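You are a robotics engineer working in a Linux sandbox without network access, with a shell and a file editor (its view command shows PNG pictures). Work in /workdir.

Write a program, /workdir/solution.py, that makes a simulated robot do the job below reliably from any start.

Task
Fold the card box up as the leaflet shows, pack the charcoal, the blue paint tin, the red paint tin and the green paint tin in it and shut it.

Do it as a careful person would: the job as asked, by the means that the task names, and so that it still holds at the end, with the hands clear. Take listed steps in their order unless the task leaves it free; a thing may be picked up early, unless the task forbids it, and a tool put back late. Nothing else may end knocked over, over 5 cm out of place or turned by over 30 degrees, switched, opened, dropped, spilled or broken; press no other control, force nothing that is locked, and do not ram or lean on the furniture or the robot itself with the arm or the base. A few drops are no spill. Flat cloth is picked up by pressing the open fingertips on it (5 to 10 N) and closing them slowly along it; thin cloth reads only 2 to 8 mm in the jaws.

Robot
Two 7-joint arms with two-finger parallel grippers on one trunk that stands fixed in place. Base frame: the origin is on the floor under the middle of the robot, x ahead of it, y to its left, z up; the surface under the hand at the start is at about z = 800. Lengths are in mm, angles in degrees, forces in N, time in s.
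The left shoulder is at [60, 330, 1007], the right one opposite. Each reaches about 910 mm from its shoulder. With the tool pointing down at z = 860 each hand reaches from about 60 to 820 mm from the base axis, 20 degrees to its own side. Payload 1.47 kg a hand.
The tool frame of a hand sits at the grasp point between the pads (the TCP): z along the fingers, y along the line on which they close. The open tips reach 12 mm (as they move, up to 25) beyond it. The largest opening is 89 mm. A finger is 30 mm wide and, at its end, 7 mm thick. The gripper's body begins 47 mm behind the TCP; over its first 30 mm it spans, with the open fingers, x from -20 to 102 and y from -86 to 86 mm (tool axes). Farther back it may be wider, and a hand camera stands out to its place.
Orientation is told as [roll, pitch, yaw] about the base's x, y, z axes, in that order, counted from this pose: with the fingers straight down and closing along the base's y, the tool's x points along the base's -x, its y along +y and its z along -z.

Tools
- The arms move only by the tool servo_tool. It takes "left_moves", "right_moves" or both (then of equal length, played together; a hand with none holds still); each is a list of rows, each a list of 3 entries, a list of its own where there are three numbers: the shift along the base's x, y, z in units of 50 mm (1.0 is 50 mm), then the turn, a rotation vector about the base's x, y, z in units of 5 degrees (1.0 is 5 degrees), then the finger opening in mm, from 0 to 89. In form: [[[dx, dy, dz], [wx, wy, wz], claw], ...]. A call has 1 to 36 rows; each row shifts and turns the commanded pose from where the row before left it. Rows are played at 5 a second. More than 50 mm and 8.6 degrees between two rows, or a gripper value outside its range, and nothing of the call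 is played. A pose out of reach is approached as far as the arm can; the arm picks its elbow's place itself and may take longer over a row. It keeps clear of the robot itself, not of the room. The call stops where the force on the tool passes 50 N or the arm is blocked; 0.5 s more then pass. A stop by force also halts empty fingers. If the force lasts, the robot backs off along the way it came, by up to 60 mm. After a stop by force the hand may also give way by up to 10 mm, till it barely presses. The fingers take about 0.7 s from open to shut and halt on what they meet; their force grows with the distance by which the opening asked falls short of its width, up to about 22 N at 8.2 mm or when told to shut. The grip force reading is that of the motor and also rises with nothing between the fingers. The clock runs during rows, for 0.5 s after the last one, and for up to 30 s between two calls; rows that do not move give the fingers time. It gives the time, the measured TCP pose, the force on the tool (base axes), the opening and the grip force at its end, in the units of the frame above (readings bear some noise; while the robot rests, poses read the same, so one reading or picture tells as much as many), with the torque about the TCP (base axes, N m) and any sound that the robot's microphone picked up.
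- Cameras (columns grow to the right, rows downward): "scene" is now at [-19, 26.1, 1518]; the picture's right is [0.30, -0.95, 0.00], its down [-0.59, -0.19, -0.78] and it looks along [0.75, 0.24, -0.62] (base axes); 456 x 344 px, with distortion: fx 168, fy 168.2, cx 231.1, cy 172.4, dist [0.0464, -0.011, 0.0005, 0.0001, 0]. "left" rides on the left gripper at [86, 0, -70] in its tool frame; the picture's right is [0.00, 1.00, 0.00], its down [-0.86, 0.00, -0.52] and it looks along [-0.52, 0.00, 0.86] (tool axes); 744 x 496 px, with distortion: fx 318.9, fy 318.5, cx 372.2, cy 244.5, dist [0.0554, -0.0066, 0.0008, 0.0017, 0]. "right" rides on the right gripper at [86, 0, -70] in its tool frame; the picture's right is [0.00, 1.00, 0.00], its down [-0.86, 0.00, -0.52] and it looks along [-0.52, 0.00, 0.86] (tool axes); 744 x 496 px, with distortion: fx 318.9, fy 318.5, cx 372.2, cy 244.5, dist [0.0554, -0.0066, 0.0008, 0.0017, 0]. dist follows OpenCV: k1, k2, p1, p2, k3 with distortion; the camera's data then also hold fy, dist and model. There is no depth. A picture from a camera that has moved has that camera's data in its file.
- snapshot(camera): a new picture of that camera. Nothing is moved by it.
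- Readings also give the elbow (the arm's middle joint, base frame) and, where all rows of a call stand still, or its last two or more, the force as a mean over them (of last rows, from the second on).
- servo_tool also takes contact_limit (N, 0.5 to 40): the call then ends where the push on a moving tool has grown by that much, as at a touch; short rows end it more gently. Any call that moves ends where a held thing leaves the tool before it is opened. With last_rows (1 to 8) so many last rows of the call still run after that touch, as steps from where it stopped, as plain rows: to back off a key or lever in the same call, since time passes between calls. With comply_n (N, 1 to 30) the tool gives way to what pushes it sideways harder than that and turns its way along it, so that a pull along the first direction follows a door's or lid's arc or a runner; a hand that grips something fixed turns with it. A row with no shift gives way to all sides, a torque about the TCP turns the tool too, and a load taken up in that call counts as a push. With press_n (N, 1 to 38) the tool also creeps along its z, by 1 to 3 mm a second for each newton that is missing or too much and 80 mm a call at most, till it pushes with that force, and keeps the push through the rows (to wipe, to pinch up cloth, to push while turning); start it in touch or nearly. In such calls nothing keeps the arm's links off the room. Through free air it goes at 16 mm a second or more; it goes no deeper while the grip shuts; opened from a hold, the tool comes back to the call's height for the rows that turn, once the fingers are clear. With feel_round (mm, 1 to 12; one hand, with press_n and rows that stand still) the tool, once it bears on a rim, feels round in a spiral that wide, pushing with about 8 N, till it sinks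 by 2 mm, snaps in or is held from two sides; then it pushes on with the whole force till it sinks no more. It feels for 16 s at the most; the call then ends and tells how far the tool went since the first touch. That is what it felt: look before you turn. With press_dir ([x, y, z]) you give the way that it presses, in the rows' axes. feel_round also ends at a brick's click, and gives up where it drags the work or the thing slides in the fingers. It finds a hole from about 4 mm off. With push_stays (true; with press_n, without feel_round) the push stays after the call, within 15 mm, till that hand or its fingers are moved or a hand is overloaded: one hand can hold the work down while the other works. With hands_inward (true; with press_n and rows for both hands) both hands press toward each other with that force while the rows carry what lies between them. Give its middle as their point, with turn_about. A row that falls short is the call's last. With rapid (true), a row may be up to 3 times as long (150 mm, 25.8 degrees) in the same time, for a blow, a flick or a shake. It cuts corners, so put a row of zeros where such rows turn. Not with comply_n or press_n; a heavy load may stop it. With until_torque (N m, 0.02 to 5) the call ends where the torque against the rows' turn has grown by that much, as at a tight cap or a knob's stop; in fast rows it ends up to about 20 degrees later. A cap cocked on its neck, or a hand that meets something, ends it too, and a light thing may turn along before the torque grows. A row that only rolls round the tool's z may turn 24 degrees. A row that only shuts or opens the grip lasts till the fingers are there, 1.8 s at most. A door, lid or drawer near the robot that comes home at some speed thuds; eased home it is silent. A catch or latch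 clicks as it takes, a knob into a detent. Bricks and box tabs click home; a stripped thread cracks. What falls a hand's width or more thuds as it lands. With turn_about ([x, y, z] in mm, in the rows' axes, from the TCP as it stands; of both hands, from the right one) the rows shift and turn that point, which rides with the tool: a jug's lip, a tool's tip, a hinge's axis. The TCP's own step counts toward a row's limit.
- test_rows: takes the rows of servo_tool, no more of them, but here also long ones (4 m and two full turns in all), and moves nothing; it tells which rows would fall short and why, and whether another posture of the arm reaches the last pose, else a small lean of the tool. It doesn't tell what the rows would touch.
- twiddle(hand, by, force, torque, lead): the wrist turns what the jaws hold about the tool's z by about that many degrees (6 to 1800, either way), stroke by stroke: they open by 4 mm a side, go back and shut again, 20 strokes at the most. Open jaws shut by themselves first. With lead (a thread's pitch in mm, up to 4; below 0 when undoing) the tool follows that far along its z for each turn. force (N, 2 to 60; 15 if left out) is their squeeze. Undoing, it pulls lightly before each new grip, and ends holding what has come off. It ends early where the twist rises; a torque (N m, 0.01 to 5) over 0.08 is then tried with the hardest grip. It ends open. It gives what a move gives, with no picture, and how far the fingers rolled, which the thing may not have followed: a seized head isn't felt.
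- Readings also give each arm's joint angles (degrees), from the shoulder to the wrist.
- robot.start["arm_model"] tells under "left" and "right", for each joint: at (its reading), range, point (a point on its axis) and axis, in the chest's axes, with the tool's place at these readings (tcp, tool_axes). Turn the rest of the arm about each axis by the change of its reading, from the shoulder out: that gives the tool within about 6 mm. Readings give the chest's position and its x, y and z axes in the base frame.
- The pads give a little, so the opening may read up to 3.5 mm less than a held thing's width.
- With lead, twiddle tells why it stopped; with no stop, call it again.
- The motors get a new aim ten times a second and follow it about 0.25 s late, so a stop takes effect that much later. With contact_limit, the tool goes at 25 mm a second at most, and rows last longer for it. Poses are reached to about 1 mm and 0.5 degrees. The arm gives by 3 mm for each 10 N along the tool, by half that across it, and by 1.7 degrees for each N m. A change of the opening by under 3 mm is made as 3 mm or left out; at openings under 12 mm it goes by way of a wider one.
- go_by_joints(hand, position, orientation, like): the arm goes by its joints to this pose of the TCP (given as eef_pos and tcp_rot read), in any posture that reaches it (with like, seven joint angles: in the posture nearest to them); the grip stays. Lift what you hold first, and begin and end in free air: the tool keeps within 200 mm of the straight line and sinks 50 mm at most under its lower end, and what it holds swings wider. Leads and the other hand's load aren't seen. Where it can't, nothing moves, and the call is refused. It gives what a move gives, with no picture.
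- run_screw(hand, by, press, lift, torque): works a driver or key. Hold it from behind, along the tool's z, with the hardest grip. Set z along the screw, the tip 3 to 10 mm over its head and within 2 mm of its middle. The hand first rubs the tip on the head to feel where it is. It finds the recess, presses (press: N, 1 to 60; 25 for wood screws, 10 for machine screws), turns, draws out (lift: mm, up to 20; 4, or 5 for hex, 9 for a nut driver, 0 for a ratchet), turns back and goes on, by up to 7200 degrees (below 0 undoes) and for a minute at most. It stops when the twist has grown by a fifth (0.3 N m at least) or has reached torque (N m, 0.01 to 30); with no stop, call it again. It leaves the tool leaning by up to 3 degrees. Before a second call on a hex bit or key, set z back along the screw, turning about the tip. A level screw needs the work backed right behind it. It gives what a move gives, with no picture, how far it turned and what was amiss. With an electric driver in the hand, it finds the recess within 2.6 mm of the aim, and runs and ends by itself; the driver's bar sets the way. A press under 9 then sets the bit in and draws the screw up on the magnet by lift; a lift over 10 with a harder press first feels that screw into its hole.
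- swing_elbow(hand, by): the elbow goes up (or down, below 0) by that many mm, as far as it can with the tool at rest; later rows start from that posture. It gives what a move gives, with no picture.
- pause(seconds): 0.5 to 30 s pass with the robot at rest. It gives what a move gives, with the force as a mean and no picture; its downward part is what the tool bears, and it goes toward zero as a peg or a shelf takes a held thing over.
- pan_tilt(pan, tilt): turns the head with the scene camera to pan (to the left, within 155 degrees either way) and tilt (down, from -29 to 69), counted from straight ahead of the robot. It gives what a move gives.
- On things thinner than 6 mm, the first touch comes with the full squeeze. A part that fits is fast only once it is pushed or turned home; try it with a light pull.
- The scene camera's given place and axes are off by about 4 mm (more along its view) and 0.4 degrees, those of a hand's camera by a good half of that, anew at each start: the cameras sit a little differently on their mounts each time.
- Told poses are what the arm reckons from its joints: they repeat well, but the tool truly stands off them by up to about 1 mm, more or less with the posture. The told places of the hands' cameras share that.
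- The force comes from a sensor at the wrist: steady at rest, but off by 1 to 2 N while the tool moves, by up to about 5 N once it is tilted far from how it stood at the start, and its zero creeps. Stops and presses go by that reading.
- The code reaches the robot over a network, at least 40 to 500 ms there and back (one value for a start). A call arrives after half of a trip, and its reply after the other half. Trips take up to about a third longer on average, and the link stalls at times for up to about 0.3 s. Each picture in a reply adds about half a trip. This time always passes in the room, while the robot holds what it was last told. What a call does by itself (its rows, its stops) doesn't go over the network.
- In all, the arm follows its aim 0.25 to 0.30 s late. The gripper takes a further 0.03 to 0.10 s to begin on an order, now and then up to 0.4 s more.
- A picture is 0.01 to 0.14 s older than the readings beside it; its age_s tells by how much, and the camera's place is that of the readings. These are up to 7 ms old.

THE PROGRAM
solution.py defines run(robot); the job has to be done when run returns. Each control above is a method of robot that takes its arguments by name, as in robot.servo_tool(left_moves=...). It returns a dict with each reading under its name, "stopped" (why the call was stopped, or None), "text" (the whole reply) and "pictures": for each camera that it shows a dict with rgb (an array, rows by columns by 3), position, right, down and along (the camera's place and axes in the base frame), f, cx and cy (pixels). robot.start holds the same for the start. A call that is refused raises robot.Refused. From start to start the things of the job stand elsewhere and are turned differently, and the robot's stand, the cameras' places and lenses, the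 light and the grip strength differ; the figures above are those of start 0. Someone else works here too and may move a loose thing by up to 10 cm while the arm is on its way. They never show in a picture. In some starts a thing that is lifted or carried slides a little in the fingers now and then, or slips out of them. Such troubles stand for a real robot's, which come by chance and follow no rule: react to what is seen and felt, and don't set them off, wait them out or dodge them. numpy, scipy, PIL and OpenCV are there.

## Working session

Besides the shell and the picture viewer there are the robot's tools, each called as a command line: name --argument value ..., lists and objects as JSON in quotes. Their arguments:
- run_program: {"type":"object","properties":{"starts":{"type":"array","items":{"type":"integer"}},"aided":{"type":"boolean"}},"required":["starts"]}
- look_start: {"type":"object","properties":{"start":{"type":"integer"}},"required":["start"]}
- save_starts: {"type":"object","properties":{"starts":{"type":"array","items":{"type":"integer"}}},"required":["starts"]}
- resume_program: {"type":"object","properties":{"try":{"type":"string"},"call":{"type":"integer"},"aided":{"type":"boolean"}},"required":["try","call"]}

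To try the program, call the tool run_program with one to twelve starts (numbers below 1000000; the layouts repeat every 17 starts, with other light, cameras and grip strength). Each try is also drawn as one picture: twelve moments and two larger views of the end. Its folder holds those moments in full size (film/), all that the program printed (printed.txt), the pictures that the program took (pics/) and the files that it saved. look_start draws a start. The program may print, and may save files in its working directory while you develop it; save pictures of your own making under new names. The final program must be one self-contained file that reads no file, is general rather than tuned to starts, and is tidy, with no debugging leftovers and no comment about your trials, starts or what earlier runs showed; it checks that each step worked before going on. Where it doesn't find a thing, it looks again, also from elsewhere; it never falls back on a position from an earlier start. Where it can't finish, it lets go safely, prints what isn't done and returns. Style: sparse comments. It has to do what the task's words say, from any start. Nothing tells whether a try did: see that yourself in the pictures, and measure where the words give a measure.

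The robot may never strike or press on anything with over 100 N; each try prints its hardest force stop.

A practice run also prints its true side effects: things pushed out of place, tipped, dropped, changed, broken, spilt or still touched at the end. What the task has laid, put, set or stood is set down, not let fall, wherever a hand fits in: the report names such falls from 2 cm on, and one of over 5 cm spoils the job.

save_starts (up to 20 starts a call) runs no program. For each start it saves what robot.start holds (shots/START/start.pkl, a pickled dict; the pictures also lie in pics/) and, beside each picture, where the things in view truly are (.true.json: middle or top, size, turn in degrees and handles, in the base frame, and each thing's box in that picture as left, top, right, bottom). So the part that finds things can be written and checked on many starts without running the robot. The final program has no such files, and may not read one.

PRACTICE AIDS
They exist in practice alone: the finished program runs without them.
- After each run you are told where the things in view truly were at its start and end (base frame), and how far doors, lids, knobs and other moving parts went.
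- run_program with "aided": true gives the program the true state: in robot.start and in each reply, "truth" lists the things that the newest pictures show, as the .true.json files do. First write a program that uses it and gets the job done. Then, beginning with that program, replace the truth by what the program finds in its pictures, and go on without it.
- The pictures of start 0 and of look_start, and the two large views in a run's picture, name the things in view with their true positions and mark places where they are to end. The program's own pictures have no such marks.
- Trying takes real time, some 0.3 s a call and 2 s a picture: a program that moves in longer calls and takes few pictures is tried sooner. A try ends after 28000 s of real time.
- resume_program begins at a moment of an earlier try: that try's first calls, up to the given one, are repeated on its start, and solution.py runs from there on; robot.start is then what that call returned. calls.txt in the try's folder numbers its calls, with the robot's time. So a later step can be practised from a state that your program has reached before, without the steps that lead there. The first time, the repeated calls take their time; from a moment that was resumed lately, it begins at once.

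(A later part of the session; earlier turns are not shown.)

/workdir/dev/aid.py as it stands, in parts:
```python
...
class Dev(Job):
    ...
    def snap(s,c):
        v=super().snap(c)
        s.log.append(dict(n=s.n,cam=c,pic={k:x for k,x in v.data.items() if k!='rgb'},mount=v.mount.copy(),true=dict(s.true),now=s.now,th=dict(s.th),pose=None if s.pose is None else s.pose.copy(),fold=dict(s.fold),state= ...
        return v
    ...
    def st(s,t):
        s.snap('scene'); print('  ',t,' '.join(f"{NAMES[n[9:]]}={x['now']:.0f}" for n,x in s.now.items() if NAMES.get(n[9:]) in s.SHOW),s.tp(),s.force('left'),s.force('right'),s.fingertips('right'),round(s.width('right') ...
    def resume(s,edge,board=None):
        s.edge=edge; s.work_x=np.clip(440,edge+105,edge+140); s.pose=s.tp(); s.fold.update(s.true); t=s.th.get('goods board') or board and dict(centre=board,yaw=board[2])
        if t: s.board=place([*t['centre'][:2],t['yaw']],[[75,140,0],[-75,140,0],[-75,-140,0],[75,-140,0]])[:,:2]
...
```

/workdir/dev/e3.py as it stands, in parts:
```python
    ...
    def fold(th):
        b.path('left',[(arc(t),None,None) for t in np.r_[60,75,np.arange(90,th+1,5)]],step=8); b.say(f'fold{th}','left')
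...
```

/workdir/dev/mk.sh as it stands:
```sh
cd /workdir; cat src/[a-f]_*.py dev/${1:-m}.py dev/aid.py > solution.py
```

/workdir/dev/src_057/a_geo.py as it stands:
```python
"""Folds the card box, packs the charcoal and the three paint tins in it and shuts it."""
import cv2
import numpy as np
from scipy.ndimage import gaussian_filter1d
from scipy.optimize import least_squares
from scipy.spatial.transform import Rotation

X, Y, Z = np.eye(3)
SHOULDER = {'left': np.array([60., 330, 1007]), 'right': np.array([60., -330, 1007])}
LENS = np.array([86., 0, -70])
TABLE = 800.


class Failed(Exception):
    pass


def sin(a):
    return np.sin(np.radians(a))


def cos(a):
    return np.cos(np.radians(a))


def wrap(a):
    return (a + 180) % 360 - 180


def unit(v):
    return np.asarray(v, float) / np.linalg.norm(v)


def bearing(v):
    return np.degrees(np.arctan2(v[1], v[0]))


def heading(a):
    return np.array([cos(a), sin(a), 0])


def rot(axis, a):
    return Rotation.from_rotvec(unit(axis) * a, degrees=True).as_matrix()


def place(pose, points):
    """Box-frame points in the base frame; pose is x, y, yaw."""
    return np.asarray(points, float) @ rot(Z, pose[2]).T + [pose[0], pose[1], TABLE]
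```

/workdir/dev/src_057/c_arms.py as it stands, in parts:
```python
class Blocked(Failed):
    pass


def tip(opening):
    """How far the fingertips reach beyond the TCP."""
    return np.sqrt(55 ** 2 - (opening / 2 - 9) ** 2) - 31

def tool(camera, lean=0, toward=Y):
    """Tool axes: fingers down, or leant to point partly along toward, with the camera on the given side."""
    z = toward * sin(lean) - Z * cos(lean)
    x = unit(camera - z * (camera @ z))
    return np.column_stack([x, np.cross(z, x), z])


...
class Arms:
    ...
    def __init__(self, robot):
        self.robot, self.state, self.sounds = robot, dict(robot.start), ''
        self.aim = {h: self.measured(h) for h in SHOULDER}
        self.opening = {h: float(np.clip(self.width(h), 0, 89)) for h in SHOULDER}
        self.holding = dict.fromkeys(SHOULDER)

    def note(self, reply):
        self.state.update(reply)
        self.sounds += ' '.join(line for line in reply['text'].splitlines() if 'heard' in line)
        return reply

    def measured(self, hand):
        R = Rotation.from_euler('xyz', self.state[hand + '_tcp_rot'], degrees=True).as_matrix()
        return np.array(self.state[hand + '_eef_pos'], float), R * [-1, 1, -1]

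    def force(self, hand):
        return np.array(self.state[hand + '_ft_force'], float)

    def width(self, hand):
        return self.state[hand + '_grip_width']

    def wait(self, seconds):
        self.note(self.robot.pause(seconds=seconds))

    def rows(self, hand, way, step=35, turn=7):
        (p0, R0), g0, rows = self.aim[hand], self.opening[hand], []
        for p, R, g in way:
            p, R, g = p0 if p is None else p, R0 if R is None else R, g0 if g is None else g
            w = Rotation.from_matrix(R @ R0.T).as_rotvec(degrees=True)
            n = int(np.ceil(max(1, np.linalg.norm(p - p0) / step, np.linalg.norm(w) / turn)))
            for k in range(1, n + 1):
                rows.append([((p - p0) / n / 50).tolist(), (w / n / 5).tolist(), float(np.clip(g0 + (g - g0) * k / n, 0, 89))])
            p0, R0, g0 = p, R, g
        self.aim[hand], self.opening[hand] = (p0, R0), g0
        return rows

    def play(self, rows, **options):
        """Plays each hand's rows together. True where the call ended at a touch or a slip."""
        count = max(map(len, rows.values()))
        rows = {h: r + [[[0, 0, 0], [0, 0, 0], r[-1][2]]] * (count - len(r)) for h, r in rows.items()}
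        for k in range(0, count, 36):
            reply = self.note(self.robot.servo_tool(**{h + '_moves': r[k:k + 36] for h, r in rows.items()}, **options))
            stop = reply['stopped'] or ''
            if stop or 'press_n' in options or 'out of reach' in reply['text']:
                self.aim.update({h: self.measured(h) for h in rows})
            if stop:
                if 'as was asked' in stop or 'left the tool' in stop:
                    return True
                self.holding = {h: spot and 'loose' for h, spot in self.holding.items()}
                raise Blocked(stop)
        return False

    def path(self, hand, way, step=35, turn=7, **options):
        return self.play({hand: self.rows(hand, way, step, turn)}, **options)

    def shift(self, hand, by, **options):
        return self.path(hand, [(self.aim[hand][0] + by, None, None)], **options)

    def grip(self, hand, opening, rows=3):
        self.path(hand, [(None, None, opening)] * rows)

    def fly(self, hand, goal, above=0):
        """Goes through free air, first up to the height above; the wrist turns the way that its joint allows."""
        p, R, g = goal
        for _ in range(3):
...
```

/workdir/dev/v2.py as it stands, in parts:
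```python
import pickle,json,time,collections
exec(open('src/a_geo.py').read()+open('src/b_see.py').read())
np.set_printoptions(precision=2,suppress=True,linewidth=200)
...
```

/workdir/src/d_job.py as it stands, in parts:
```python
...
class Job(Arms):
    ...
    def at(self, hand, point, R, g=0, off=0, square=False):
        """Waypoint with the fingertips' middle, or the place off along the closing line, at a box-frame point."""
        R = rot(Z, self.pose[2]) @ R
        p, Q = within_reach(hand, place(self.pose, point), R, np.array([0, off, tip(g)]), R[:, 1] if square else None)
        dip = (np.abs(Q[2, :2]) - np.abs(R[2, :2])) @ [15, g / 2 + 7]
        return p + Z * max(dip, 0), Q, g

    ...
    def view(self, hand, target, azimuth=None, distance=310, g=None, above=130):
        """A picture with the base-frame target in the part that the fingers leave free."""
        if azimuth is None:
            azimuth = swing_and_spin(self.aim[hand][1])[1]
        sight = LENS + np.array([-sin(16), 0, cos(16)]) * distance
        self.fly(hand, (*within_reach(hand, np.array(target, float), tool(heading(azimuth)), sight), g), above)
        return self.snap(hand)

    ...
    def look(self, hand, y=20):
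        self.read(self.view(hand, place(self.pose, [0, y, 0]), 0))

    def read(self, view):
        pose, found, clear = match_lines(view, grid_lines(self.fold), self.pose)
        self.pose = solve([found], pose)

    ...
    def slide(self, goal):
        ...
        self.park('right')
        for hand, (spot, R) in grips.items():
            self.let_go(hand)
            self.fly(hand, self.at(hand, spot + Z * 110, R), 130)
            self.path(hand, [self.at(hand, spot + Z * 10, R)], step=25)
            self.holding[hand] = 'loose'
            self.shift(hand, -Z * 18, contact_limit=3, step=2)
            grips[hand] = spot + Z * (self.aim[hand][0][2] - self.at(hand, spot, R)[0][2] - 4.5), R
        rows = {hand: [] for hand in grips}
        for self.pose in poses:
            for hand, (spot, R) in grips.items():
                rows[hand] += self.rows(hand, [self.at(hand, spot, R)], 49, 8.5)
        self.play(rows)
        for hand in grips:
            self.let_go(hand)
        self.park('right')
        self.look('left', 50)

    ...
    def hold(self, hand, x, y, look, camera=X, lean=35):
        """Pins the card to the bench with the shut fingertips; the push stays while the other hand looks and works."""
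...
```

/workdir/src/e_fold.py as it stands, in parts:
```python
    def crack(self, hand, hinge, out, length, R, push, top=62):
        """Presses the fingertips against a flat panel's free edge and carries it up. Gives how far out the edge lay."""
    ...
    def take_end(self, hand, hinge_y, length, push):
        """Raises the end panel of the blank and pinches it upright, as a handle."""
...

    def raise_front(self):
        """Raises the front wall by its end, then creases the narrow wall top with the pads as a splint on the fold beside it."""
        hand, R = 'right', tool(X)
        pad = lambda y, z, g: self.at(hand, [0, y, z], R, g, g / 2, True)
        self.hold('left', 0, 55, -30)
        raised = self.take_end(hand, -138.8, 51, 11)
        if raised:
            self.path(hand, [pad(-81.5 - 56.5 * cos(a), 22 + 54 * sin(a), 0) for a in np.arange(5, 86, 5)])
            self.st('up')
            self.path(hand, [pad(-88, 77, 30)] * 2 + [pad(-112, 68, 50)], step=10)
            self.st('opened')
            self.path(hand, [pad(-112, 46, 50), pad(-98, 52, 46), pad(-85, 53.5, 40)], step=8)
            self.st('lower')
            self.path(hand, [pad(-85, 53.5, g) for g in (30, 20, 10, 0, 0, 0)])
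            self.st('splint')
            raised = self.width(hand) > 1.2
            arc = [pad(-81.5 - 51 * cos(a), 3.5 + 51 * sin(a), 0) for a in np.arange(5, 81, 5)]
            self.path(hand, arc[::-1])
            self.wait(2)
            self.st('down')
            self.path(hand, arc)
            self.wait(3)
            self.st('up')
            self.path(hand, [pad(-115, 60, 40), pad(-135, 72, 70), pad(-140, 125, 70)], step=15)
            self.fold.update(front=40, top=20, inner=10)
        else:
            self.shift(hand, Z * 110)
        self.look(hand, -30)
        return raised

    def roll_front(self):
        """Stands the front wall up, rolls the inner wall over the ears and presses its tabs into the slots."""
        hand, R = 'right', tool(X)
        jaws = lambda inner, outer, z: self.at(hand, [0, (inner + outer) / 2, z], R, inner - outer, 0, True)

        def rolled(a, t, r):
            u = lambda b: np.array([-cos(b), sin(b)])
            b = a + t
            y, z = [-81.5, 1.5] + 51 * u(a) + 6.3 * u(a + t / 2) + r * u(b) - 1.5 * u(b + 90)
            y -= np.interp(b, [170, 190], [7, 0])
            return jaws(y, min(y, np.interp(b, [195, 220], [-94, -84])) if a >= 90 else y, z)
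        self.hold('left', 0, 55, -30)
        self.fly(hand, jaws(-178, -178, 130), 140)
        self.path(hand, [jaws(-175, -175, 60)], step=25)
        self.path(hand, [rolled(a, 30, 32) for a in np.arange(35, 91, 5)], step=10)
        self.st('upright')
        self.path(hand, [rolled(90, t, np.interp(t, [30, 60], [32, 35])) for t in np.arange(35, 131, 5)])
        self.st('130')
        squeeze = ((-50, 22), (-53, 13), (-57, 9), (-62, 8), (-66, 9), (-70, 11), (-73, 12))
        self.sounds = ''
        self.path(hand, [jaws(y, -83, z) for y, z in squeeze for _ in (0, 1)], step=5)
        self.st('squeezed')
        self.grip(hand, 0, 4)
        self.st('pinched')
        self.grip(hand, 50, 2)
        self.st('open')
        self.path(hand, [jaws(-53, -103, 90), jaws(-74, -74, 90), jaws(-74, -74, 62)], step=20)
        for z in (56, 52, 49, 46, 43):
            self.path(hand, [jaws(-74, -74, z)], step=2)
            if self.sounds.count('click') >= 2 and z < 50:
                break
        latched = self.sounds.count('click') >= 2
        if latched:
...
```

```bash
cd /workdir; python3 - <<'EOF'
p='src/c_arms.py'; s=open(p).read()
a=s.index("    def rows(self"); b=s.index("    def shift(self")
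s=s[:a]+'''    def rows(self, hand, way, step=35, turn=7):
        """The way cut into waypoints a row apart."""
        (p0, R0), g0, rows = self.aim[hand], self.opening[hand], []
        for p, R, g in way:
            p, R, g = p0 if p is None else p, R0 if R is None else R, g0 if g is None else g
            w = Rotation.from_matrix(R @ R0.T).as_rotvec()
            n = int(np.ceil(max(1, np.linalg.norm(p - p0) / step, np.degrees(np.linalg.norm(w)) / turn)))
            rows += [(p0 + (p - p0) * k, Rotation.from_rotvec(w * k).as_matrix() @ R0, g0 + (g - g0) * k) for k in np.arange(1, n + 1) / n]
            p0, R0, g0 = p, R, g
        return rows

    def play(self, rows, **options):
        """Plays each hand's rows together. True where the call ended at a touch."""
        count = max(map(len, rows.values()))
        for k in range(0, count, 36):
            moves = {hand + '_moves': [] for hand in rows}
            for hand, way in rows.items():
                for p, R, g in (way + way[-1:] * (count - len(way)))[k:k + 36]:
                    turn = Rotation.from_matrix(R @ self.aim[hand][1].T).as_rotvec(degrees=True)
                    moves[hand + '_moves'].append([((p - self.aim[hand][0]) / 50).tolist(), (turn / 5).tolist(), float(np.clip(g, 0, 89))])
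                    self.aim[hand], self.opening[hand] = (p, R), g
            reply = self.note(self.robot.servo_tool(**moves, **options))
            stop = reply['stopped'] or ''
            if stop or 'press_n' in options or 'out of reach' in reply['text']:
                self.aim.update({hand: self.measured(hand) for hand in rows})
            if 'as was asked' in stop:
                return True
            if 'left the tool' in stop:
                if self.carrying:
                    raise Slipped(f'the {self.carrying} slipped from the fingers')
                done = k + int((re.findall(r'row (\\d+)', stop) or [36])[0])
                return self.play({hand: self.rows(hand, way[min(done, len(way) - 1):], 49, 8.5) for hand, way in rows.items()}, **options)
            if stop:
                self.holding = {hand: spot and 'loose' for hand, spot in self.holding.items()}
                raise Blocked(stop)
        return False

    def path(self, hand, way, step=35, turn=7, **options):
        return self.play({hand: self.rows(hand, way, step, turn)}, **options)

'''+s[b:]
s=s.replace("class Blocked(Failed):\n    pass\n","class Blocked(Failed):\n    pass\n\n\nclass Slipped(Failed):\n    pass\n")
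s=s.replace("        self.holding = dict.fromkeys(SHOULDER)\n","        self.holding, self.carrying = dict.fromkeys(SHOULDER), None\n")
open(p,'w').write(s)
p='src/a_geo.py'; s=open(p).read(); s=s.replace("import cv2\n","import re\n\nimport cv2\n"); open(p,'w').write(s)
p='src/d_job.py'; s=open(p).read()
s=s.replace("""                rows[hand] += self.rows(hand, [self.at(hand, spot, R)], 49, 8.5)
        self.play(rows)""","""                ways[hand].append(self.at(hand, spot, R))
        self.play({hand: self.rows(hand, way, 49, 8.5) for hand, way in ways.items()})""").replace("        rows = {hand: [] for hand in grips}\n","        ways = {hand: [] for hand in grips}\n")
open(p,'w').write(s)
p='src/e_fold.py'; s=open(p).read()
a=s.index("    def raise_front(self):"); b=s.index("    def roll_front")
s=s[:a]+'''    def raise_front(self):
        """Raises the front wall, then creases the narrow wall top with the pads as a splint on the fold beside it."""
        hand, R = 'right', tool(X)
        pad = lambda y, z, g: self.at(hand, [0, y, z], R, g, g / 2, True)
        self.hold('left', 0, 55, -30)
        e=self.crack(hand, -Y * 81.5, -Y, 105.3, R, 8, 72)
        self.st(f'cracked {e:.1f}')
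        self.path(hand, [pad(-200, 100, 70), pad(-190, 12, 70), pad(-150, 12, 70)], step=20)
        self.st('under')
        self.path(hand, [pad(-81.5 - 53 * cos(a), 1.5 + 52 * sin(a), 70 - a / 3) for a in np.arange(20, 87, 6)])
        self.st('lower')
        self.path(hand, [pad(-85, 53.5, g) for g in (30, 20, 10, 0, 0, 0)])
        self.st('splint')
        raised = self.width(hand) > 1.2
        if raised:
            arc = [pad(-81.5 - 51 * cos(a), 3.5 + 51 * sin(a), 0) for a in np.arange(0, 81, 5)]
            self.path(hand, arc[::-1])
            self.wait(2)
            self.st('down')
            self.path(hand, arc)
            self.wait(3)
            self.st('up')
            self.path(hand, [pad(-115, 60, 40), pad(-135, 72, 70), pad(-140, 125, 70)], step=15)
            self.fold.update(front=40, top=28, inner=5)
        else:
            self.shift(hand, Z * 110)
        self.look(hand, -30)
        return raised

'''+s[b:]
s=s.replace("jaws = lambda inner, outer, z: self.at(hand, [0, (inner + outer) / 2, z], R, inner - outer, 0, True)","jaws = lambda inner, outer, z, lean=0: self.at(hand, [0, (inner + outer) / 2, z], tool(X, lean, -Y), inner - outer, 0, True)")
s=s.replace("""[jaws(y, -83, z) for y, z in squeeze for _ in (0, 1)], step=5)
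        self.st('squeezed')
        self.grip(hand, 0, 4)
        self.st('pinched')
""","""[jaws(y, -88, z, 7) for y, z in squeeze for _ in (0, 1)], step=5)
        self.st('squeezed')
        self.path(hand, [jaws(-78, -87, 10, 7)] * 4)
        self.st('pinched')
""")
open(p,'w').write(s)
EOF
sh dev/mk.sh t1
```

```text
(no output)
```

resume_program --try "059_start6" --call 136 --aided true

```text
start 6: the program ran to its end; ended at 375 s after 39 calls; force stops 0; side effects: paint parcel is still touched; picture: runs/067_start6/film.png
truly, at the start (base frame, mm): card box middle [486.0, 112.0, 801.0], turned 13.0 degrees; charcoal middle [415.0, -265.0, 819.0], turned -107.0 degrees; card box inside top [485.0, 113.0, 803.0], turned 13.0 degrees; blue paint tin middle [615.0, -300.0, 819.0], turned -120.0 degrees; red paint tin middle [533.0, -345.0, 819.0], turned -105.0 degrees; green paint tin middle [499.0, -258.0, 819.0], turned -90.0 degrees; card box left front ear middle [396.0, -20.0, 801.0], turned to -0.0 degrees (shut 90.0, open 0.0); card box left side middle [371.0, 85.0, 801.0], turned to 0.0 degrees (shut 90.0, open 0.0); card box front wall middle [510.0, 7.0, 801.0], turned to -0.0 degrees (shut 90.0, open 0.0); card box wall top middle [516.0, -21.0, 801.0], turned to -0.0 degrees (shut 90.0, open 0.0); card box inner wall middle [523.0, -49.0, 801.0], turned to -0.0 degrees (shut 90.0, open 0.0); card box left back ear middle [347.0, 189.0, 801.0], turned to 0.0 degrees (shut 90.0, open 0.0); card box back wall middle [461.0, 216.0, 801.0], turned to -0.0 degrees (shut 90.0, open 0.0); card box right front ear middle [624.0, 34.0, 801.0], turned to -0.0 degrees (shut 90.0, open 0.0); card box right side middle [600.0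, 138.0, 801.0], turned to 0.0 degrees (shut 90.0, open 0.0); card box left lid wing middle [333.0, 294.0, 801.0], turned to 0.0 degrees (shut 90.0, open 0.0)
truly, at the end (base frame, mm): card box middle [414.0, 162.0, 801.0], turned -3.0 degrees; charcoal middle [415.0, -265.0, 819.0], turned -107.0 degrees; card box inside top [414.0, 164.0, 803.0], turned -3.0 degrees; blue paint tin middle [615.0, -300.0, 819.0], turned -120.0 degrees; red paint tin middle [533.0, -345.0, 819.0], turned -105.0 degrees; green paint tin middle [499.0, -258.0, 819.0], turned -90.0 degrees; card box back wall middle [421.0, 269.0, 802.0], turned to 0.0 degrees (shut 90.0, open 0.0); card box left back ear middle [356.0, 245.0, 828.0], turned to 88.0 degrees (shut 90.0, open 0.0); card box right back ear middle [484.0, 237.0, 829.0], turned to 88.0 degrees (shut 90.0, open 0.0); card box left side middle [322.0, 168.0, 827.0], turned to 88.8 degrees (shut 90.0, open 0.0); card box right side middle [507.0, 156.0, 827.0], turned to 86.3 degrees (shut 90.0, open 0.0); card box lid middle [427.0, 371.0, 802.0], turned to -0.0 degrees (shut 90.0, open 0.0); card box left front ear middle [347.0, 86.0, 828.0], turned to 86.7 degrees (shut 90.0, open 0.0); card box right front ear middle [473.0, 78.0, 829.0], turned to 85.9 degrees (shut 90.0, open 0.0); card box left lid wing middle [321.0, 381.0, 802.0], turned to 0.1 degrees (shut 90.0, open 0.0); card box front wall middle [408.0, 55.0, 802.0], turned to 0.4 degrees (shut 90.0, open 0.0)
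truly, parts that move: card box left front ear turns from 90 (shut) to 0 (open) degrees: -0 at the start, -0 to 86.8 on the way, 86.7 at the end; card box left side turns from 90 (shut) to 0 (open) degrees: 0 at the start, 0 to 88.8 on the way, 88.8 at the end; card box front wall turns from 90 (shut) to 0 (open) degrees: -0 at the start, -0 to 0.4 on the way, 0.4 at the end; card box wall top turns from 90 (shut) to 0 (open) degrees: -0 at the start, -0 to 1.3 on the way, 1.3 at the end; card box inner wall turns from 90 (shut) to 0 (open) degrees: -0 at the start, -1.4 to -0 on the way, -1.4 at the end; card box left back ear turns from 90 (shut) to 0 (open) degrees: 0 at the start, 0 to 88 on the way, 88 at the end; card box back wall turns from 90 (shut) to 0 (open) degrees: -0 at the start, -0 to -0 on the way, 0 at the end; card box right front ear turns from 90 (shut) to 0 (open) degrees: -0 at the start, -0 to 85.9 on the way, 85.9 at the end
 19  348s raise_front  FALSE [414. 162.  -3.] err [0. 0. 0.] ear-+=88 ear++=88 side-=89 side+=86 ear--=87 ear+ 39  375s roll_front  FALSE [414. 162.  -3.] err [0. 0. 0.]
```

```bash
cd /workdir; cat runs/$(ls runs | tail -1)/trace.txt
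```

```text
   cracked 1.5 inner=-1 top=1 front=0 [414. 162.  -3.] [-0.7 -0.5 32. ] [-0.8  0.1  0.3] [  -0.1 -167.    99.5] 0.0
   under front=0 top=1 inner=-1 [414. 162.  -3.] [-0.4 -1.3 32.1] [-0.5  0.3  0.6] [   0.2 -114.2   12.5] 70.0
   lower front=0 top=1 inner=-1 [414. 162.  -3.] [-0.6 -0.6 32.1] [-0.7  0.   0.1] [  0.1 -64.2  53.8] 40.8
   splint front=0 top=1 inner=-1 [414. 162.  -3.] [-0.8 -0.6 32.2] [-0.5  0.1  0.3] [ -0.3 -84.6  53.9] 0.0
 19  348s raise_front  FALSE [414. 162.  -3.] err [0. 0. 0.] ear-+=88 ear++=88 side-=89 side+=86 ear--=87 ear+-=86
   upright front=0 top=1 inner=-1 [414. 162.  -3.] [-0.6 -1.3 32. ] [-0.8  0.2  0.3] [  0.2 -82.2  87.8] 22.0
   130 front=0 top=1 inner=-1 [414. 162.  -3.] [-0.9 -1.2 33. ] [-0.9 -0.3  0.6] [  0.3 -65.   34.3] 35.6
   squeezed front=0 top=1 inner=-1 [414. 162.  -3.] [-0.6 -1.3 31.9] [-0.6  0.   0.4] [  0.7 -79.7  12.3] 14.4
   pinched front=0 top=1 inner=-1 [414. 162.  -3.] [-0.4 -1.2 31.8] [-0.8  0.1  0.4] [  0.5 -81.4  10.2] 9.2
   open front=0 top=1 inner=-1 [414. 162.  -3.] [-0.4 -1.2 31.8] [-0.7  0.   0.4] [  0.1 -81.4  12.6] 50.0
 39  375s roll_front  FALSE [414. 162.  -3.] err [0. 0. 0.] 
```

```bash
cd /workdir; python3 - <<'EOF'
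p='src/e_fold.py'; s=open(p).read()
a=s.index("    def raise_front(self):"); b=s.index("    def roll_front")
s=s[:a]+'''    def raise_front(self):
        """Raises the front wall by its end, then creases the narrow wall top with the pads as a splint on the fold beside it."""
        hand, R = 'right', tool(X)
        pad = lambda y, z, g: self.at(hand, [0, y, z], R, g, g / 2, True)
        self.hold('left', 0, 55, -30)
        raised = self.take_end(hand, -138.8, 51, 11)
        if raised:
            self.path(hand, [pad(-81.5 - 56.5 * cos(a), 22 + 54 * sin(a), 0) for a in np.arange(5, 86, 5)])
            self.path(hand, [pad(-88, 77, 30)] * 2 + [pad(-112, 68, 50), pad(-112, 46, 50), pad(-98, 52, 46), pad(-85, 53, 40)], step=9)
            self.path(hand, [pad(-85, 53, g) for g in (30, 20, 10, 0, 0, 0)])
            self.st('splint')
            raised = self.width(hand) > 1.2
        if raised:
            arc = [pad(-81.5 - 51 * cos(a), 3 + 51 * sin(a), 0) for a in np.arange(0, 81, 5)]
            self.path(hand, arc[::-1])
            self.wait(3)
            self.st('down')
            self.path(hand, arc)
            self.wait(2)
            self.st('up')
            self.path(hand, [pad(-115, 60, 40), pad(-135, 72, 70), pad(-140, 125, 70)], step=15)
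            self.fold.update(front=38, top=25, inner=15)
        else:
            self.grip(hand, 60)
            self.shift(hand, Z * 110)
        self.look(hand, -30)
        return raised

'''+s[b:]
open(p,'w').write(s)
EOF
sh dev/mk.sh t1
```

```text
(no output)
```

resume_program --try "059_start6" --call 136 --aided true

```text
start 6: the program ran to its end; ended at 399 s after 46 calls; force stops 0; side effects: paint parcel is still touched; picture: runs/068_start6/film.png
truly, at the start (base frame, mm): card box middle [486.0, 112.0, 801.0], turned 13.0 degrees; charcoal middle [415.0, -265.0, 819.0], turned -107.0 degrees; card box inside top [485.0, 113.0, 803.0], turned 13.0 degrees; blue paint tin middle [615.0, -300.0, 819.0], turned -120.0 degrees; red paint tin middle [533.0, -345.0, 819.0], turned -105.0 degrees; green paint tin middle [499.0, -258.0, 819.0], turned -90.0 degrees; card box left front ear middle [396.0, -20.0, 801.0], turned to -0.0 degrees (shut 90.0, open 0.0); card box left side middle [371.0, 85.0, 801.0], turned to 0.0 degrees (shut 90.0, open 0.0); card box front wall middle [510.0, 7.0, 801.0], turned to -0.0 degrees (shut 90.0, open 0.0); card box wall top middle [516.0, -21.0, 801.0], turned to -0.0 degrees (shut 90.0, open 0.0); card box inner wall middle [523.0, -49.0, 801.0], turned to -0.0 degrees (shut 90.0, open 0.0); card box left back ear middle [347.0, 189.0, 801.0], turned to 0.0 degrees (shut 90.0, open 0.0); card box back wall middle [461.0, 216.0, 801.0], turned to -0.0 degrees (shut 90.0, open 0.0); card box right front ear middle [624.0, 34.0, 801.0], turned to -0.0 degrees (shut 90.0, open 0.0); card box right side middle [600.0, 138.0, 801.0], turned to 0.0 degrees (shut 90.0, open 0.0); card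 box left lid wing middle [333.0, 294.0, 801.0], turned to 0.0 degrees (shut 90.0, open 0.0)
truly, at the end (base frame, mm): card box middle [415.0, 163.0, 801.0], turned -3.0 degrees; charcoal middle [415.0, -265.0, 819.0], turned -107.0 degrees; card box inside top [415.0, 165.0, 803.0], turned -3.0 degrees; blue paint tin middle [615.0, -300.0, 819.0], turned -120.0 degrees; red paint tin middle [533.0, -345.0, 819.0], turned -105.0 degrees; green paint tin middle [499.0, -258.0, 819.0], turned -90.0 degrees; card box back wall middle [421.0, 270.0, 802.0], turned to 0.4 degrees (shut 90.0, open 0.0); card box left back ear middle [357.0, 246.0, 827.0], turned to 87.9 degrees (shut 90.0, open 0.0); card box right back ear middle [483.0, 239.0, 828.0], turned to 88.0 degrees (shut 90.0, open 0.0); card box left side middle [324.0, 168.0, 827.0], turned to 90.2 degrees (shut 90.0, open 0.0); card box right side middle [507.0, 158.0, 827.0], turned to 88.2 degrees (shut 90.0, open 0.0); card box lid middle [427.0, 372.0, 802.0], turned to -0.4 degrees (shut 90.0, open 0.0); card box left front ear middle [349.0, 87.0, 827.0], turned to 87.5 degrees (shut 90.0, open 0.0); card box right front ear middle [474.0, 80.0, 828.0], turned to 86.0 degrees (shut 90.0, open 0.0); card box inner wall middle [410.0, 73.0, 859.0], turned to 60.9 degrees (shut 90.0, open 0.0); card box front wall middle [410.0, 66.0, 822.0], turned to 51.3 degrees (shut 90.0, open 0.0)
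truly, parts that move: card box left front ear turns from 90 (shut) to 0 (open) degrees: -0 at the start, -0 to 92 on the way, 87.5 at the end; card box left side turns from 90 (shut) to 0 (open) degrees: 0 at the start, 0 to 90.3 on the way, 90.2 at the end; card box front wall turns from 90 (shut) to 0 (open) degrees: -0 at the start, -0 to 90.5 on the way, 51.3 at the end; card box wall top turns from 90 (shut) to 0 (open) degrees: -0 at the start, -0 to 69.5 on the way, 47.7 at the end; card box inner wall turns from 90 (shut) to 0 (open) degrees: -0 at the start, -0.7 to 110.5 on the way, 60.9 at the end; card box left back ear turns from 90 (shut) to 0 (open) degrees: 0 at the start, 0 to 88 on the way, 87.9 at the end; card box back wall turns from 90 (shut) to 0 (open) degrees: -0 at the start, -0 to 0.4 on the way, 0.4 at the end; card box right front ear turns from 90 (shut) to 0 (open) degrees: -0 at the start, -0 to 93.9 on the way, 86 at the end
   STOPPED: stopped in row 20 (right hand): the held thing left the tool; the commanded pose is now the measur 46  399s roll_front  FALSE [415. 163.  -3.] err [0. 0. 0.] side-=90 side+=88 front=51 inner=61 top=48
```

```bash
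cd /workdir; cat runs/$(ls runs | tail -1)/trace.txt
```

```text
   splint inner=1 top=3 front=87 [415. 163.  -3.] [-0.5  0.7 32. ] [ 0.9 -2.1  0.1] [  0.2 -86.2  52.4] 3.2
   down inner=32 top=62 front=0 [415. 163.  -3.] [-0.2  1.  31.8] [-3.  -6.5  4.6] [   0.2 -136.2    3.5] 4.8
   up inner=-1 top=14 front=78 [415. 163.  -3.] [-0.3  1.7 31.7] [-2.3 -4.3  4.8] [  0.4 -93.4  54.3] 3.2
 25  371s raise_front  [415. 163.  -3.] err [0. 0. 0.] ear-+=88 ear++=88 side-=88 side+=85 ear--=87 ear+-=86 front=35 inner=15 top=27
   upright inner=29 top=40 front=69 [415. 163.  -3.] [-0.6  0.2 32. ] [-1.2 -0.8  0.8] [ -0.5 -82.6  87.8] 21.6
   STOPPED: stopped in row 20 (right hand): the held thing left the tool; the commanded pose is now the measured
   130 top=66 inner=60 front=90 [415. 163.  -3.] [-0.5  0.6 31.2] [-2.1 -4.   7.8] [  0.4 -66.2  37.1] 34.8
   squeezed inner=108 front=90 top=69 [415. 163.  -3.] [-0.6  0.4 31.8] [-2.3 -0.1 -1.4] [ -0.1 -80.3  11. ] 15.2
   pinched inner=110 front=90 top=70 [415. 163.  -3.] [-0.1  0.2 32. ] [-3.4 -1.2  2.3] [  0.1 -80.6  10.8] 12.8
   open inner=109 front=90 top=69 [415. 163.  -3.] [-0.4  0.2 31.9] [-0.8  0.   0.3] [  0.1 -81.6  12.1] 50.0
 46  399s roll_front  FALSE [415. 163.  -3.] err [0. 0. 0.] side-=90 side+=88 front=51 inner=61 top=48
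```

```bash
cd /workdir; sed -n 25,50p runs/068_start6/calls.txt; cat > dev/t1.py <<'EOF'
TRACE=[]
def main(s):
    s.snap('scene'); s.resume(270); s.holding['left']=(0,55); s.SHOW=('front','top','inner'); self=s
    hand='right'
    def jaws(inner, outer, z, lean=0):
        return self.at(hand, [25, (inner + outer) / 2, z + 10.6], rot(X,-lean)@tool(X,45,X), inner - outer, 0, True)
    def rolled(a, t, r):
        u = lambda b: np.array([-cos(b), sin(b)])
        b = a + t
        y, z = [-81.5, 1.5] + 51 * u(a) + 6.3 * u(a + t / 2) + r * u(b) - 1.5 * u(b + 90)
        y -= np.interp(b, [170, 190], [7, 0])
        return jaws(y, min(y, np.interp(b, [195, 220], [-94, -84])) if a >= 90 else y, z)
    self.fly(hand, jaws(-178, -178, 130), 140)
    self.path(hand, [jaws(-175, -175, 60)], step=25)
    self.path(hand, [rolled(a, 30, 32) for a in np.arange(35, 91, 5)], step=10)
    self.path(hand, [rolled(90, t, np.interp(t, [30, 60], [32, 35])) for t in np.arange(35, 131, 5)]); s.st('130')
    for y,z in ((-50, 22), (-53, 15), (-57, 12), (-62, 11), (-66, 11), (-70, 11), (-73, 11)):
        self.path(hand,[jaws(y,-84,z)]*2,step=5); s.st(f'{y}')
    for z in (8,5,2,-1,-4):
        self.path(hand,[jaws(-74,-83.5,z)]*2,step=2); s.st(f'z{z}'); print(np.round(s.state['right_torque'],2)*10)
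        if s.force(hand)[2]>22: break
    self.path(hand,[jaws(-78.5,-78.5,z)]*3,step=2); s.st('pinch')
    self.grip(hand, 30, 2); s.st('open')
    self.shift(hand,Z*80); s.st('end')
EOF
sh dev/mk.sh t1
```

```text
25 48.2 s servo_tool
26 50.9 s servo_tool
27 52.3 s servo_tool
28 52.4 s snapshot
29 55.2 s servo_tool
30 59.0 s servo_tool
31 59.0 s snapshot
32 61.6 s servo_tool
33 61.7 s snapshot
34 64.5 s servo_tool
35 64.6 s snapshot
36 67.1 s servo_tool
37 70.2 s servo_tool
38 72.1 s servo_tool
39 74.3 s servo_tool
40 77.3 s servo_tool
41 77.3 s snapshot
42 81.1 s servo_tool
43 82.7 s servo_tool
44 84.3 s servo_tool
45 85.9 s servo_tool
46 87.1 s servo_tool
47 90.7 s servo_tool
48 94.2 s pause
49 95.6 s servo_tool
50 97.4 s servo_tool
```

resume_program --try "068_start6" --call 161 --aided true

```text
start 6: the program ran to its end; ended at 405 s after 37 calls; force stops 0; side effects: paint parcel is still touched; picture: runs/069_start6/film.png
truly, at the start (base frame, mm): card box middle [486.0, 112.0, 801.0], turned 13.0 degrees; charcoal middle [415.0, -265.0, 819.0], turned -107.0 degrees; card box inside top [485.0, 113.0, 803.0], turned 13.0 degrees; blue paint tin middle [615.0, -300.0, 819.0], turned -120.0 degrees; red paint tin middle [533.0, -345.0, 819.0], turned -105.0 degrees; green paint tin middle [499.0, -258.0, 819.0], turned -90.0 degrees; card box left front ear middle [396.0, -20.0, 801.0], turned to -0.0 degrees (shut 90.0, open 0.0); card box left side middle [371.0, 85.0, 801.0], turned to 0.0 degrees (shut 90.0, open 0.0); card box front wall middle [510.0, 7.0, 801.0], turned to -0.0 degrees (shut 90.0, open 0.0); card box wall top middle [516.0, -21.0, 801.0], turned to -0.0 degrees (shut 90.0, open 0.0); card box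 inner wall middle [523.0, -49.0, 801.0], turned to -0.0 degrees (shut 90.0, open 0.0); card box left back ear middle [347.0, 189.0, 801.0], turned to 0.0 degrees (shut 90.0, open 0.0); card box back wall middle [461.0, 216.0, 801.0], turned to -0.0 degrees (shut 90.0, open 0.0); card box right front ear middle [624.0, 34.0, 801.0], turned to -0.0 degrees (shut 90.0, open 0.0); card box right side middle [600.0, 138.0, 801.0], turned to 0.0 degrees (shut 90.0, open 0.0); card box left lid wing middle [333.0, 294.0, 801.0], turned to 0.0 degrees (shut 90.0, open 0.0)
truly, at the end (base frame, mm): card box middle [415.0, 163.0, 801.0], turned -3.0 degrees; charcoal middle [415.0, -265.0, 819.0], turned -107.0 degrees; card box inside top [415.0, 165.0, 803.0], turned -3.0 degrees; card box back wall middle [421.0, 270.0, 801.0], turned to 0.0 degrees (shut 90.0, open 0.0); card box wall top middle [411.0, 85.0, 854.0], turned to 72.8 degrees (shut 90.0, open 0.0); card box left back ear middle [356.0, 246.0, 827.0], turned to 88.0 degrees (shut 90.0, open 0.0); card box right back ear middle [483.0, 239.0, 828.0], turned to 88.0 degrees (shut 90.0, open 0.0); card box inner wall middle [411.0, 88.0, 829.0], turned to 106.0 degrees (shut 90.0, open 0.0); card box front wall middle [411.0, 81.0, 827.0], turned to 89.7 degrees (shut 90.0, open 0.0); card box right front ear middle [473.0, 81.0, 828.0], turned to 89.6 degrees (shut 90.0, open 0.0); card box left front ear middle [348.0, 88.0, 827.0], turned to 89.6 degrees (shut 90.0, open 0.0); card box left side middle [323.0, 168.0, 827.0], turned to 89.3 degrees (shut 90.0, open 0.0); card box right side middle [507.0, 158.0, 827.0], turned to 88.7 degrees (shut 90.0, open 0.0); card box lid middle [427.0, 372.0, 801.0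], turned to -0.0 degrees (shut 90.0, open 0.0); card box left lid wing middle [320.0, 381.0, 802.0], turned to 0.1 degrees (shut 90.0, open 0.0); card box right lid wing middle [533.0, 369.0, 802.0], turned to 0.0 degrees (shut 90.0, open 0.0)
truly, parts that move: card box left front ear turns from 90 (shut) to 0 (open) degrees: -0 at the start, -0 to 90.5 on the way, 89.6 at the end; card box left side turns from 90 (shut) to 0 (open) degrees: 0 at the start, 0 to 89.3 on the way, 89.3 at the end; card box front wall turns from 90 (shut) to 0 (open) degrees: -0 at the start, -0 to 90.5 on the way, 89.7 at the end; card box wall top turns from 90 (shut) to 0 (open) degrees: -0 at the start, -0 to 90.9 on the way, 72.8 at the end; card box inner wall turns from 90 (shut) to 0 (open) degrees: -0 at the start, -0.7 to 108.6 on the way, 106 at the end; card box left back ear turns from 90 (shut) to 0 (open) degrees: 0 at the start, 0 to 88 on the way, 88 at the end; card box back wall turns from 90 (shut) to 0 (open) degrees: -0 at the start, -0 to -0 on the way, 0 at the end; card box right front ear turns from 90 (shut) to 0 (open) degrees: -0 at the start, -0 to 93.8 on the way, 89.6 at the end
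   STOPPED: stopped in row 3 (right hand): the held thing left the tool; the commanded pose is now the measure
```

```bash
cd /workdir; cat runs/$(ls runs | tail -1)/trace.txt
```

```text
   130 top=65 inner=62 front=90 [415. 163.  -3.] [ 0.   0.8 32. ] [-2.8 -3.8  6.7] [ 25.  -66.2  47.1] 34.4
   -50 top=78 inner=62 front=90 [415. 163.  -3.] [-0.1  0.8 31.7] [-1.5 -0.9  5.3] [ 24.8 -66.3  34.7] 34.0
   STOPPED: stopped in row 3 (right hand): the held thing left the tool; the commanded pose is now the measured 
   -53 top=84 inner=65 front=90 [415. 163.  -3.] [ 0.1  1.1 31.7] [-1.8 -2.5  4.9] [ 25.4 -68.2  28. ] 30.8
   -57 inner=66 top=90 front=88 [415. 163.  -3.] [ 0.1  0.9 31.2] [-1.2 -2.6  2.7] [ 25.5 -71.2  23.7] 25.6
   -62 inner=70 top=91 front=89 [415. 163.  -3.] [ 0.   0.8 31.7] [-2.2  0.7  2.2] [ 24.4 -72.3  22.1] 24.0
   -66 inner=83 top=82 front=89 [415. 163.  -3.] [ 0.1  0.7 31.5] [-2.2  2.1  2. ] [ 24.5 -73.8  22.1] 20.8
   -70 inner=96 front=89 top=74 [415. 163.  -3.] [-0.1  0.7 31.5] [-2.6  1.   2.8] [ 24.7 -76.   22.5] 16.8
   -73 inner=106 front=90 top=70 [415. 163.  -3.] [-0.1  0.6 31.6] [-2.6  1.5  2.8] [ 24.9 -78.   22.6] 12.8
   z8 inner=106 front=90 top=70 [415. 163.  -3.] [ 0.3  0.8 31.3] [-4.2 -0.7  8.1] [ 25.  -78.   22.6] 12.8
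[ 0.9 -0.9 -1.4]
   z5 inner=106 front=90 top=69 [415. 163.  -3.] [ 0.3  0.7 30.8] [-5.8 -2.7 13.1] [ 25.  -77.9  22.5] 12.4
[-0.1 -1.7 -1.8]
   z2 inner=107 front=90 top=69 [415. 163.  -3.] [ 0.5  0.8 31.1] [-6.1 -3.4 15.9] [ 25.5 -77.7  20.9] 12.4
[-0.3 -2.1 -2. ]
   z-1 inner=107 front=90 top=69 [415. 163.  -3.] [ 0.5  1.  30.8] [-5.6 -4.5 19. ] [ 25.5 -77.7  19.6] 12.4
[-0.5  0.  -1.8]
   z-4 inner=107 front=90 top=70 [415. 163.  -3.] [ 0.9  0.7 30.6] [-7.1 -6.8 24.8] [ 25.8 -77.5  18.7] 12.4
[-1.3  3.  -2.2]
   pinch inner=109 front=90 top=72 [415. 163.  -3.] [ 1.   0.8 30.7] [-7.5 -8.  25.9] [ 25.8 -79.2  18.6] 9.6
   open inner=106 front=90 top=73 [415. 163.  -3.] [-1.   0.3 32.2] [-1.   0.4  0.2] [ 25.3 -79.6  19. ] 30.4
   end top=73 inner=106 front=90 [415. 163.  -3.] [-0.6  0.4 31.9] [-1.4  0.2 -0.2] [ 24.9 -78.3  86. ] 30.4
```

```bash
cd /workdir; tail -1 runs/069_start6/calls.txt; cat > dev/t1.py <<'EOF'
TRACE=[]
def main(s):
    s.snap('scene'); s.resume(270); s.holding['left']=(0,55); s.SHOW=('front','top','inner'); self=s
    hand='right'
    jaws = lambda inner, outer, z, lean=0: self.at(hand, [0, (inner + outer) / 2, z], tool(X, lean, -Y), inner - outer, 0, True)
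    v=s.view(hand,place(s.pose,[0,-70,0]),90,200,89)
    self.fly(hand, jaws(-76, -76, 120), 130)
    self.path(hand, [jaws(-76, -76, 62)], step=20)
    for z in (56, 53, 50, 47, 44, 41):
        self.path(hand, [jaws(-76, -76, z)], step=2); s.st(f'{z}')
    self.shift(hand,Z*80); s.st('end')
EOF
sh dev/mk.sh t1
```

```text
198 405.0 s snapshot
```

resume_program --try "069_start6" --call 198 --aided true

```text
start 6: the program ran to its end; ended at 422 s after 19 calls; force stops 0; side effects: paint parcel is still touched; picture: runs/070_start6/film.png
truly, at the start (base frame, mm): card box middle [486.0, 112.0, 801.0], turned 13.0 degrees; charcoal middle [415.0, -265.0, 819.0], turned -107.0 degrees; card box inside top [485.0, 113.0, 803.0], turned 13.0 degrees; blue paint tin middle [615.0, -300.0, 819.0], turned -120.0 degrees; red paint tin middle [533.0, -345.0, 819.0], turned -105.0 degrees; green paint tin middle [499.0, -258.0, 819.0], turned -90.0 degrees; card box left front ear middle [396.0, -20.0, 801.0], turned to -0.0 degrees (shut 90.0, open 0.0); card box left side middle [371.0, 85.0, 801.0], turned to 0.0 degrees (shut 90.0, open 0.0); card box front wall middle [510.0, 7.0, 801.0], turned to -0.0 degrees (shut 90.0, open 0.0); card box wall top middle [516.0, -21.0, 801.0], turned to -0.0 degrees (shut 90.0, open 0.0); card box inner wall middle [523.0, -49.0, 801.0], turned to -0.0 degrees (shut 90.0, open 0.0); card box left back ear middle [347.0, 189.0, 801.0], turned to 0.0 degrees (shut 90.0, open 0.0); card box back wall middle [461.0, 216.0, 801.0], turned to -0.0 degrees (shut 90.0, open 0.0); card box right front ear middle [624.0, 34.0, 801.0], turned to -0.0 degrees (shut 90.0, open 0.0); card box right side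 middle [600.0, 138.0, 801.0], turned to 0.0 degrees (shut 90.0, open 0.0); card box left lid wing middle [333.0, 294.0, 801.0], turned to 0.0 degrees (shut 90.0, open 0.0)
truly, at the end (base frame, mm): card box middle [415.0, 163.0, 801.0], turned -3.0 degrees; charcoal middle [415.0, -265.0, 819.0], turned -107.0 degrees; card box inside top [415.0, 165.0, 803.0], turned -3.0 degrees; blue paint tin middle [615.0, -300.0, 819.0], turned -120.0 degrees; red paint tin middle [533.0, -345.0, 819.0], turned -105.0 degrees; green paint tin middle [499.0, -258.0, 819.0], turned -90.0 degrees; card box back wall middle [421.0, 270.0, 801.0], turned to 0.0 degrees (shut 90.0, open 0.0); card box left back ear middle [356.0, 246.0, 827.0], turned to 88.0 degrees (shut 90.0, open 0.0); card box right back ear middle [483.0, 239.0, 827.0], turned to 88.0 degrees (shut 90.0, open 0.0); card box wall top middle [411.0, 85.0, 853.0], turned to 87.5 degrees (shut 90.0, open 0.0); card box left side middle [323.0, 168.0, 827.0], turned to 89.3 degrees (shut 90.0, open 0.0); card box inner wall middle [411.0, 88.0, 828.0], turned to 91.7 degrees (shut 90.0, open 0.0); card box right side middle [507.0, 158.0, 827.0], turned to 89.1 degrees (shut 90.0, open 0.0); card box front wall middle [411.0, 81.0, 827.0], turned to 89.4 degrees (shut 90.0, open 0.0); card box right front ear middle [473.0, 81.0, 827.0], turned to 89.6 degrees (shut 90.0, open 0.0); card box left front ear middle [348.0, 88.0, 827.0], turned to 89.6 degrees (shut 90.0, open 0.0)
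truly, parts that move: card box left front ear turns from 90 (shut) to 0 (open) degrees: -0 at the start, -0 to 90.9 on the way, 89.6 at the end; card box left side turns from 90 (shut) to 0 (open) degrees: 0 at the start, 0 to 89.3 on the way, 89.3 at the end; card box front wall turns from 90 (shut) to 0 (open) degrees: -0 at the start, -0 to 90.6 on the way, 89.4 at the end; card box wall top turns from 90 (shut) to 0 (open) degrees: -0 at the start, -0 to 90.9 on the way, 87.5 at the end; card box inner wall turns from 90 (shut) to 0 (open) degrees: -0 at the start, -0 to 108.6 on the way, 91.7 at the end; card box left back ear turns from 90 (shut) to 0 (open) degrees: 0 at the start, 0 to 88 on the way, 88 at the end; card box back wall turns from 90 (shut) to 0 (open) degrees: -0 at the start, -0 to -0 on the way, 0 at the end; card box right front ear turns from 90 (shut) to 0 (open) degrees: -0 at the start, -0 to 93.8 on the way, 89.6 at the end
```

```bash
cd /workdir; R=runs/$(ls runs | tail -1); cat $R/trace.txt; cp $(ls $R/pics/*right.png | tail -1) dev/s.png
```

```text
   56 top=73 inner=106 front=90 [415. 163.  -3.] [-0.5 -0.2 31.8] [-0.1  0.3  2. ] [  1.3 -76.2  56.3] 0.0
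   !! 8 heard: click, click
   53 top=80 inner=99 front=90 [415. 163.  -3.] [-0.4 -0.2 31.7] [-1.1 -1.1  6.3] [  1.1 -75.8  55.2] 0.0
   50 top=80 inner=99 front=90 [415. 163.  -3.] [-0.3 -0.2 31.7] [-1.7 -0.8  9.5] [  1.2 -75.1  55.2] 0.0
   47 top=80 inner=99 front=90 [415. 163.  -3.] [-0.3  0.1 31.2] [-3.6 -3.6 15. ] [  1.3 -74.9  55. ] 0.0
   44 top=83 inner=96 front=91 [415. 163.  -3.] [ 0.1  0.1 30.9] [-5.2 -5.8 19.9] [  1.2 -74.9  54.7] 0.0
   41 top=87 inner=92 front=91 [415. 163.  -3.] [-0.1  0.1 30.9] [-6.4 -7.3 23.4] [  1.3 -74.6  54.2] 0.0
   end top=88 inner=92 front=89 [415. 163.  -3.] [-0.2 -0.2 30.9] [-0.7 -0.3  0.4] [  1.  -76.7 119.7] 0.0
```

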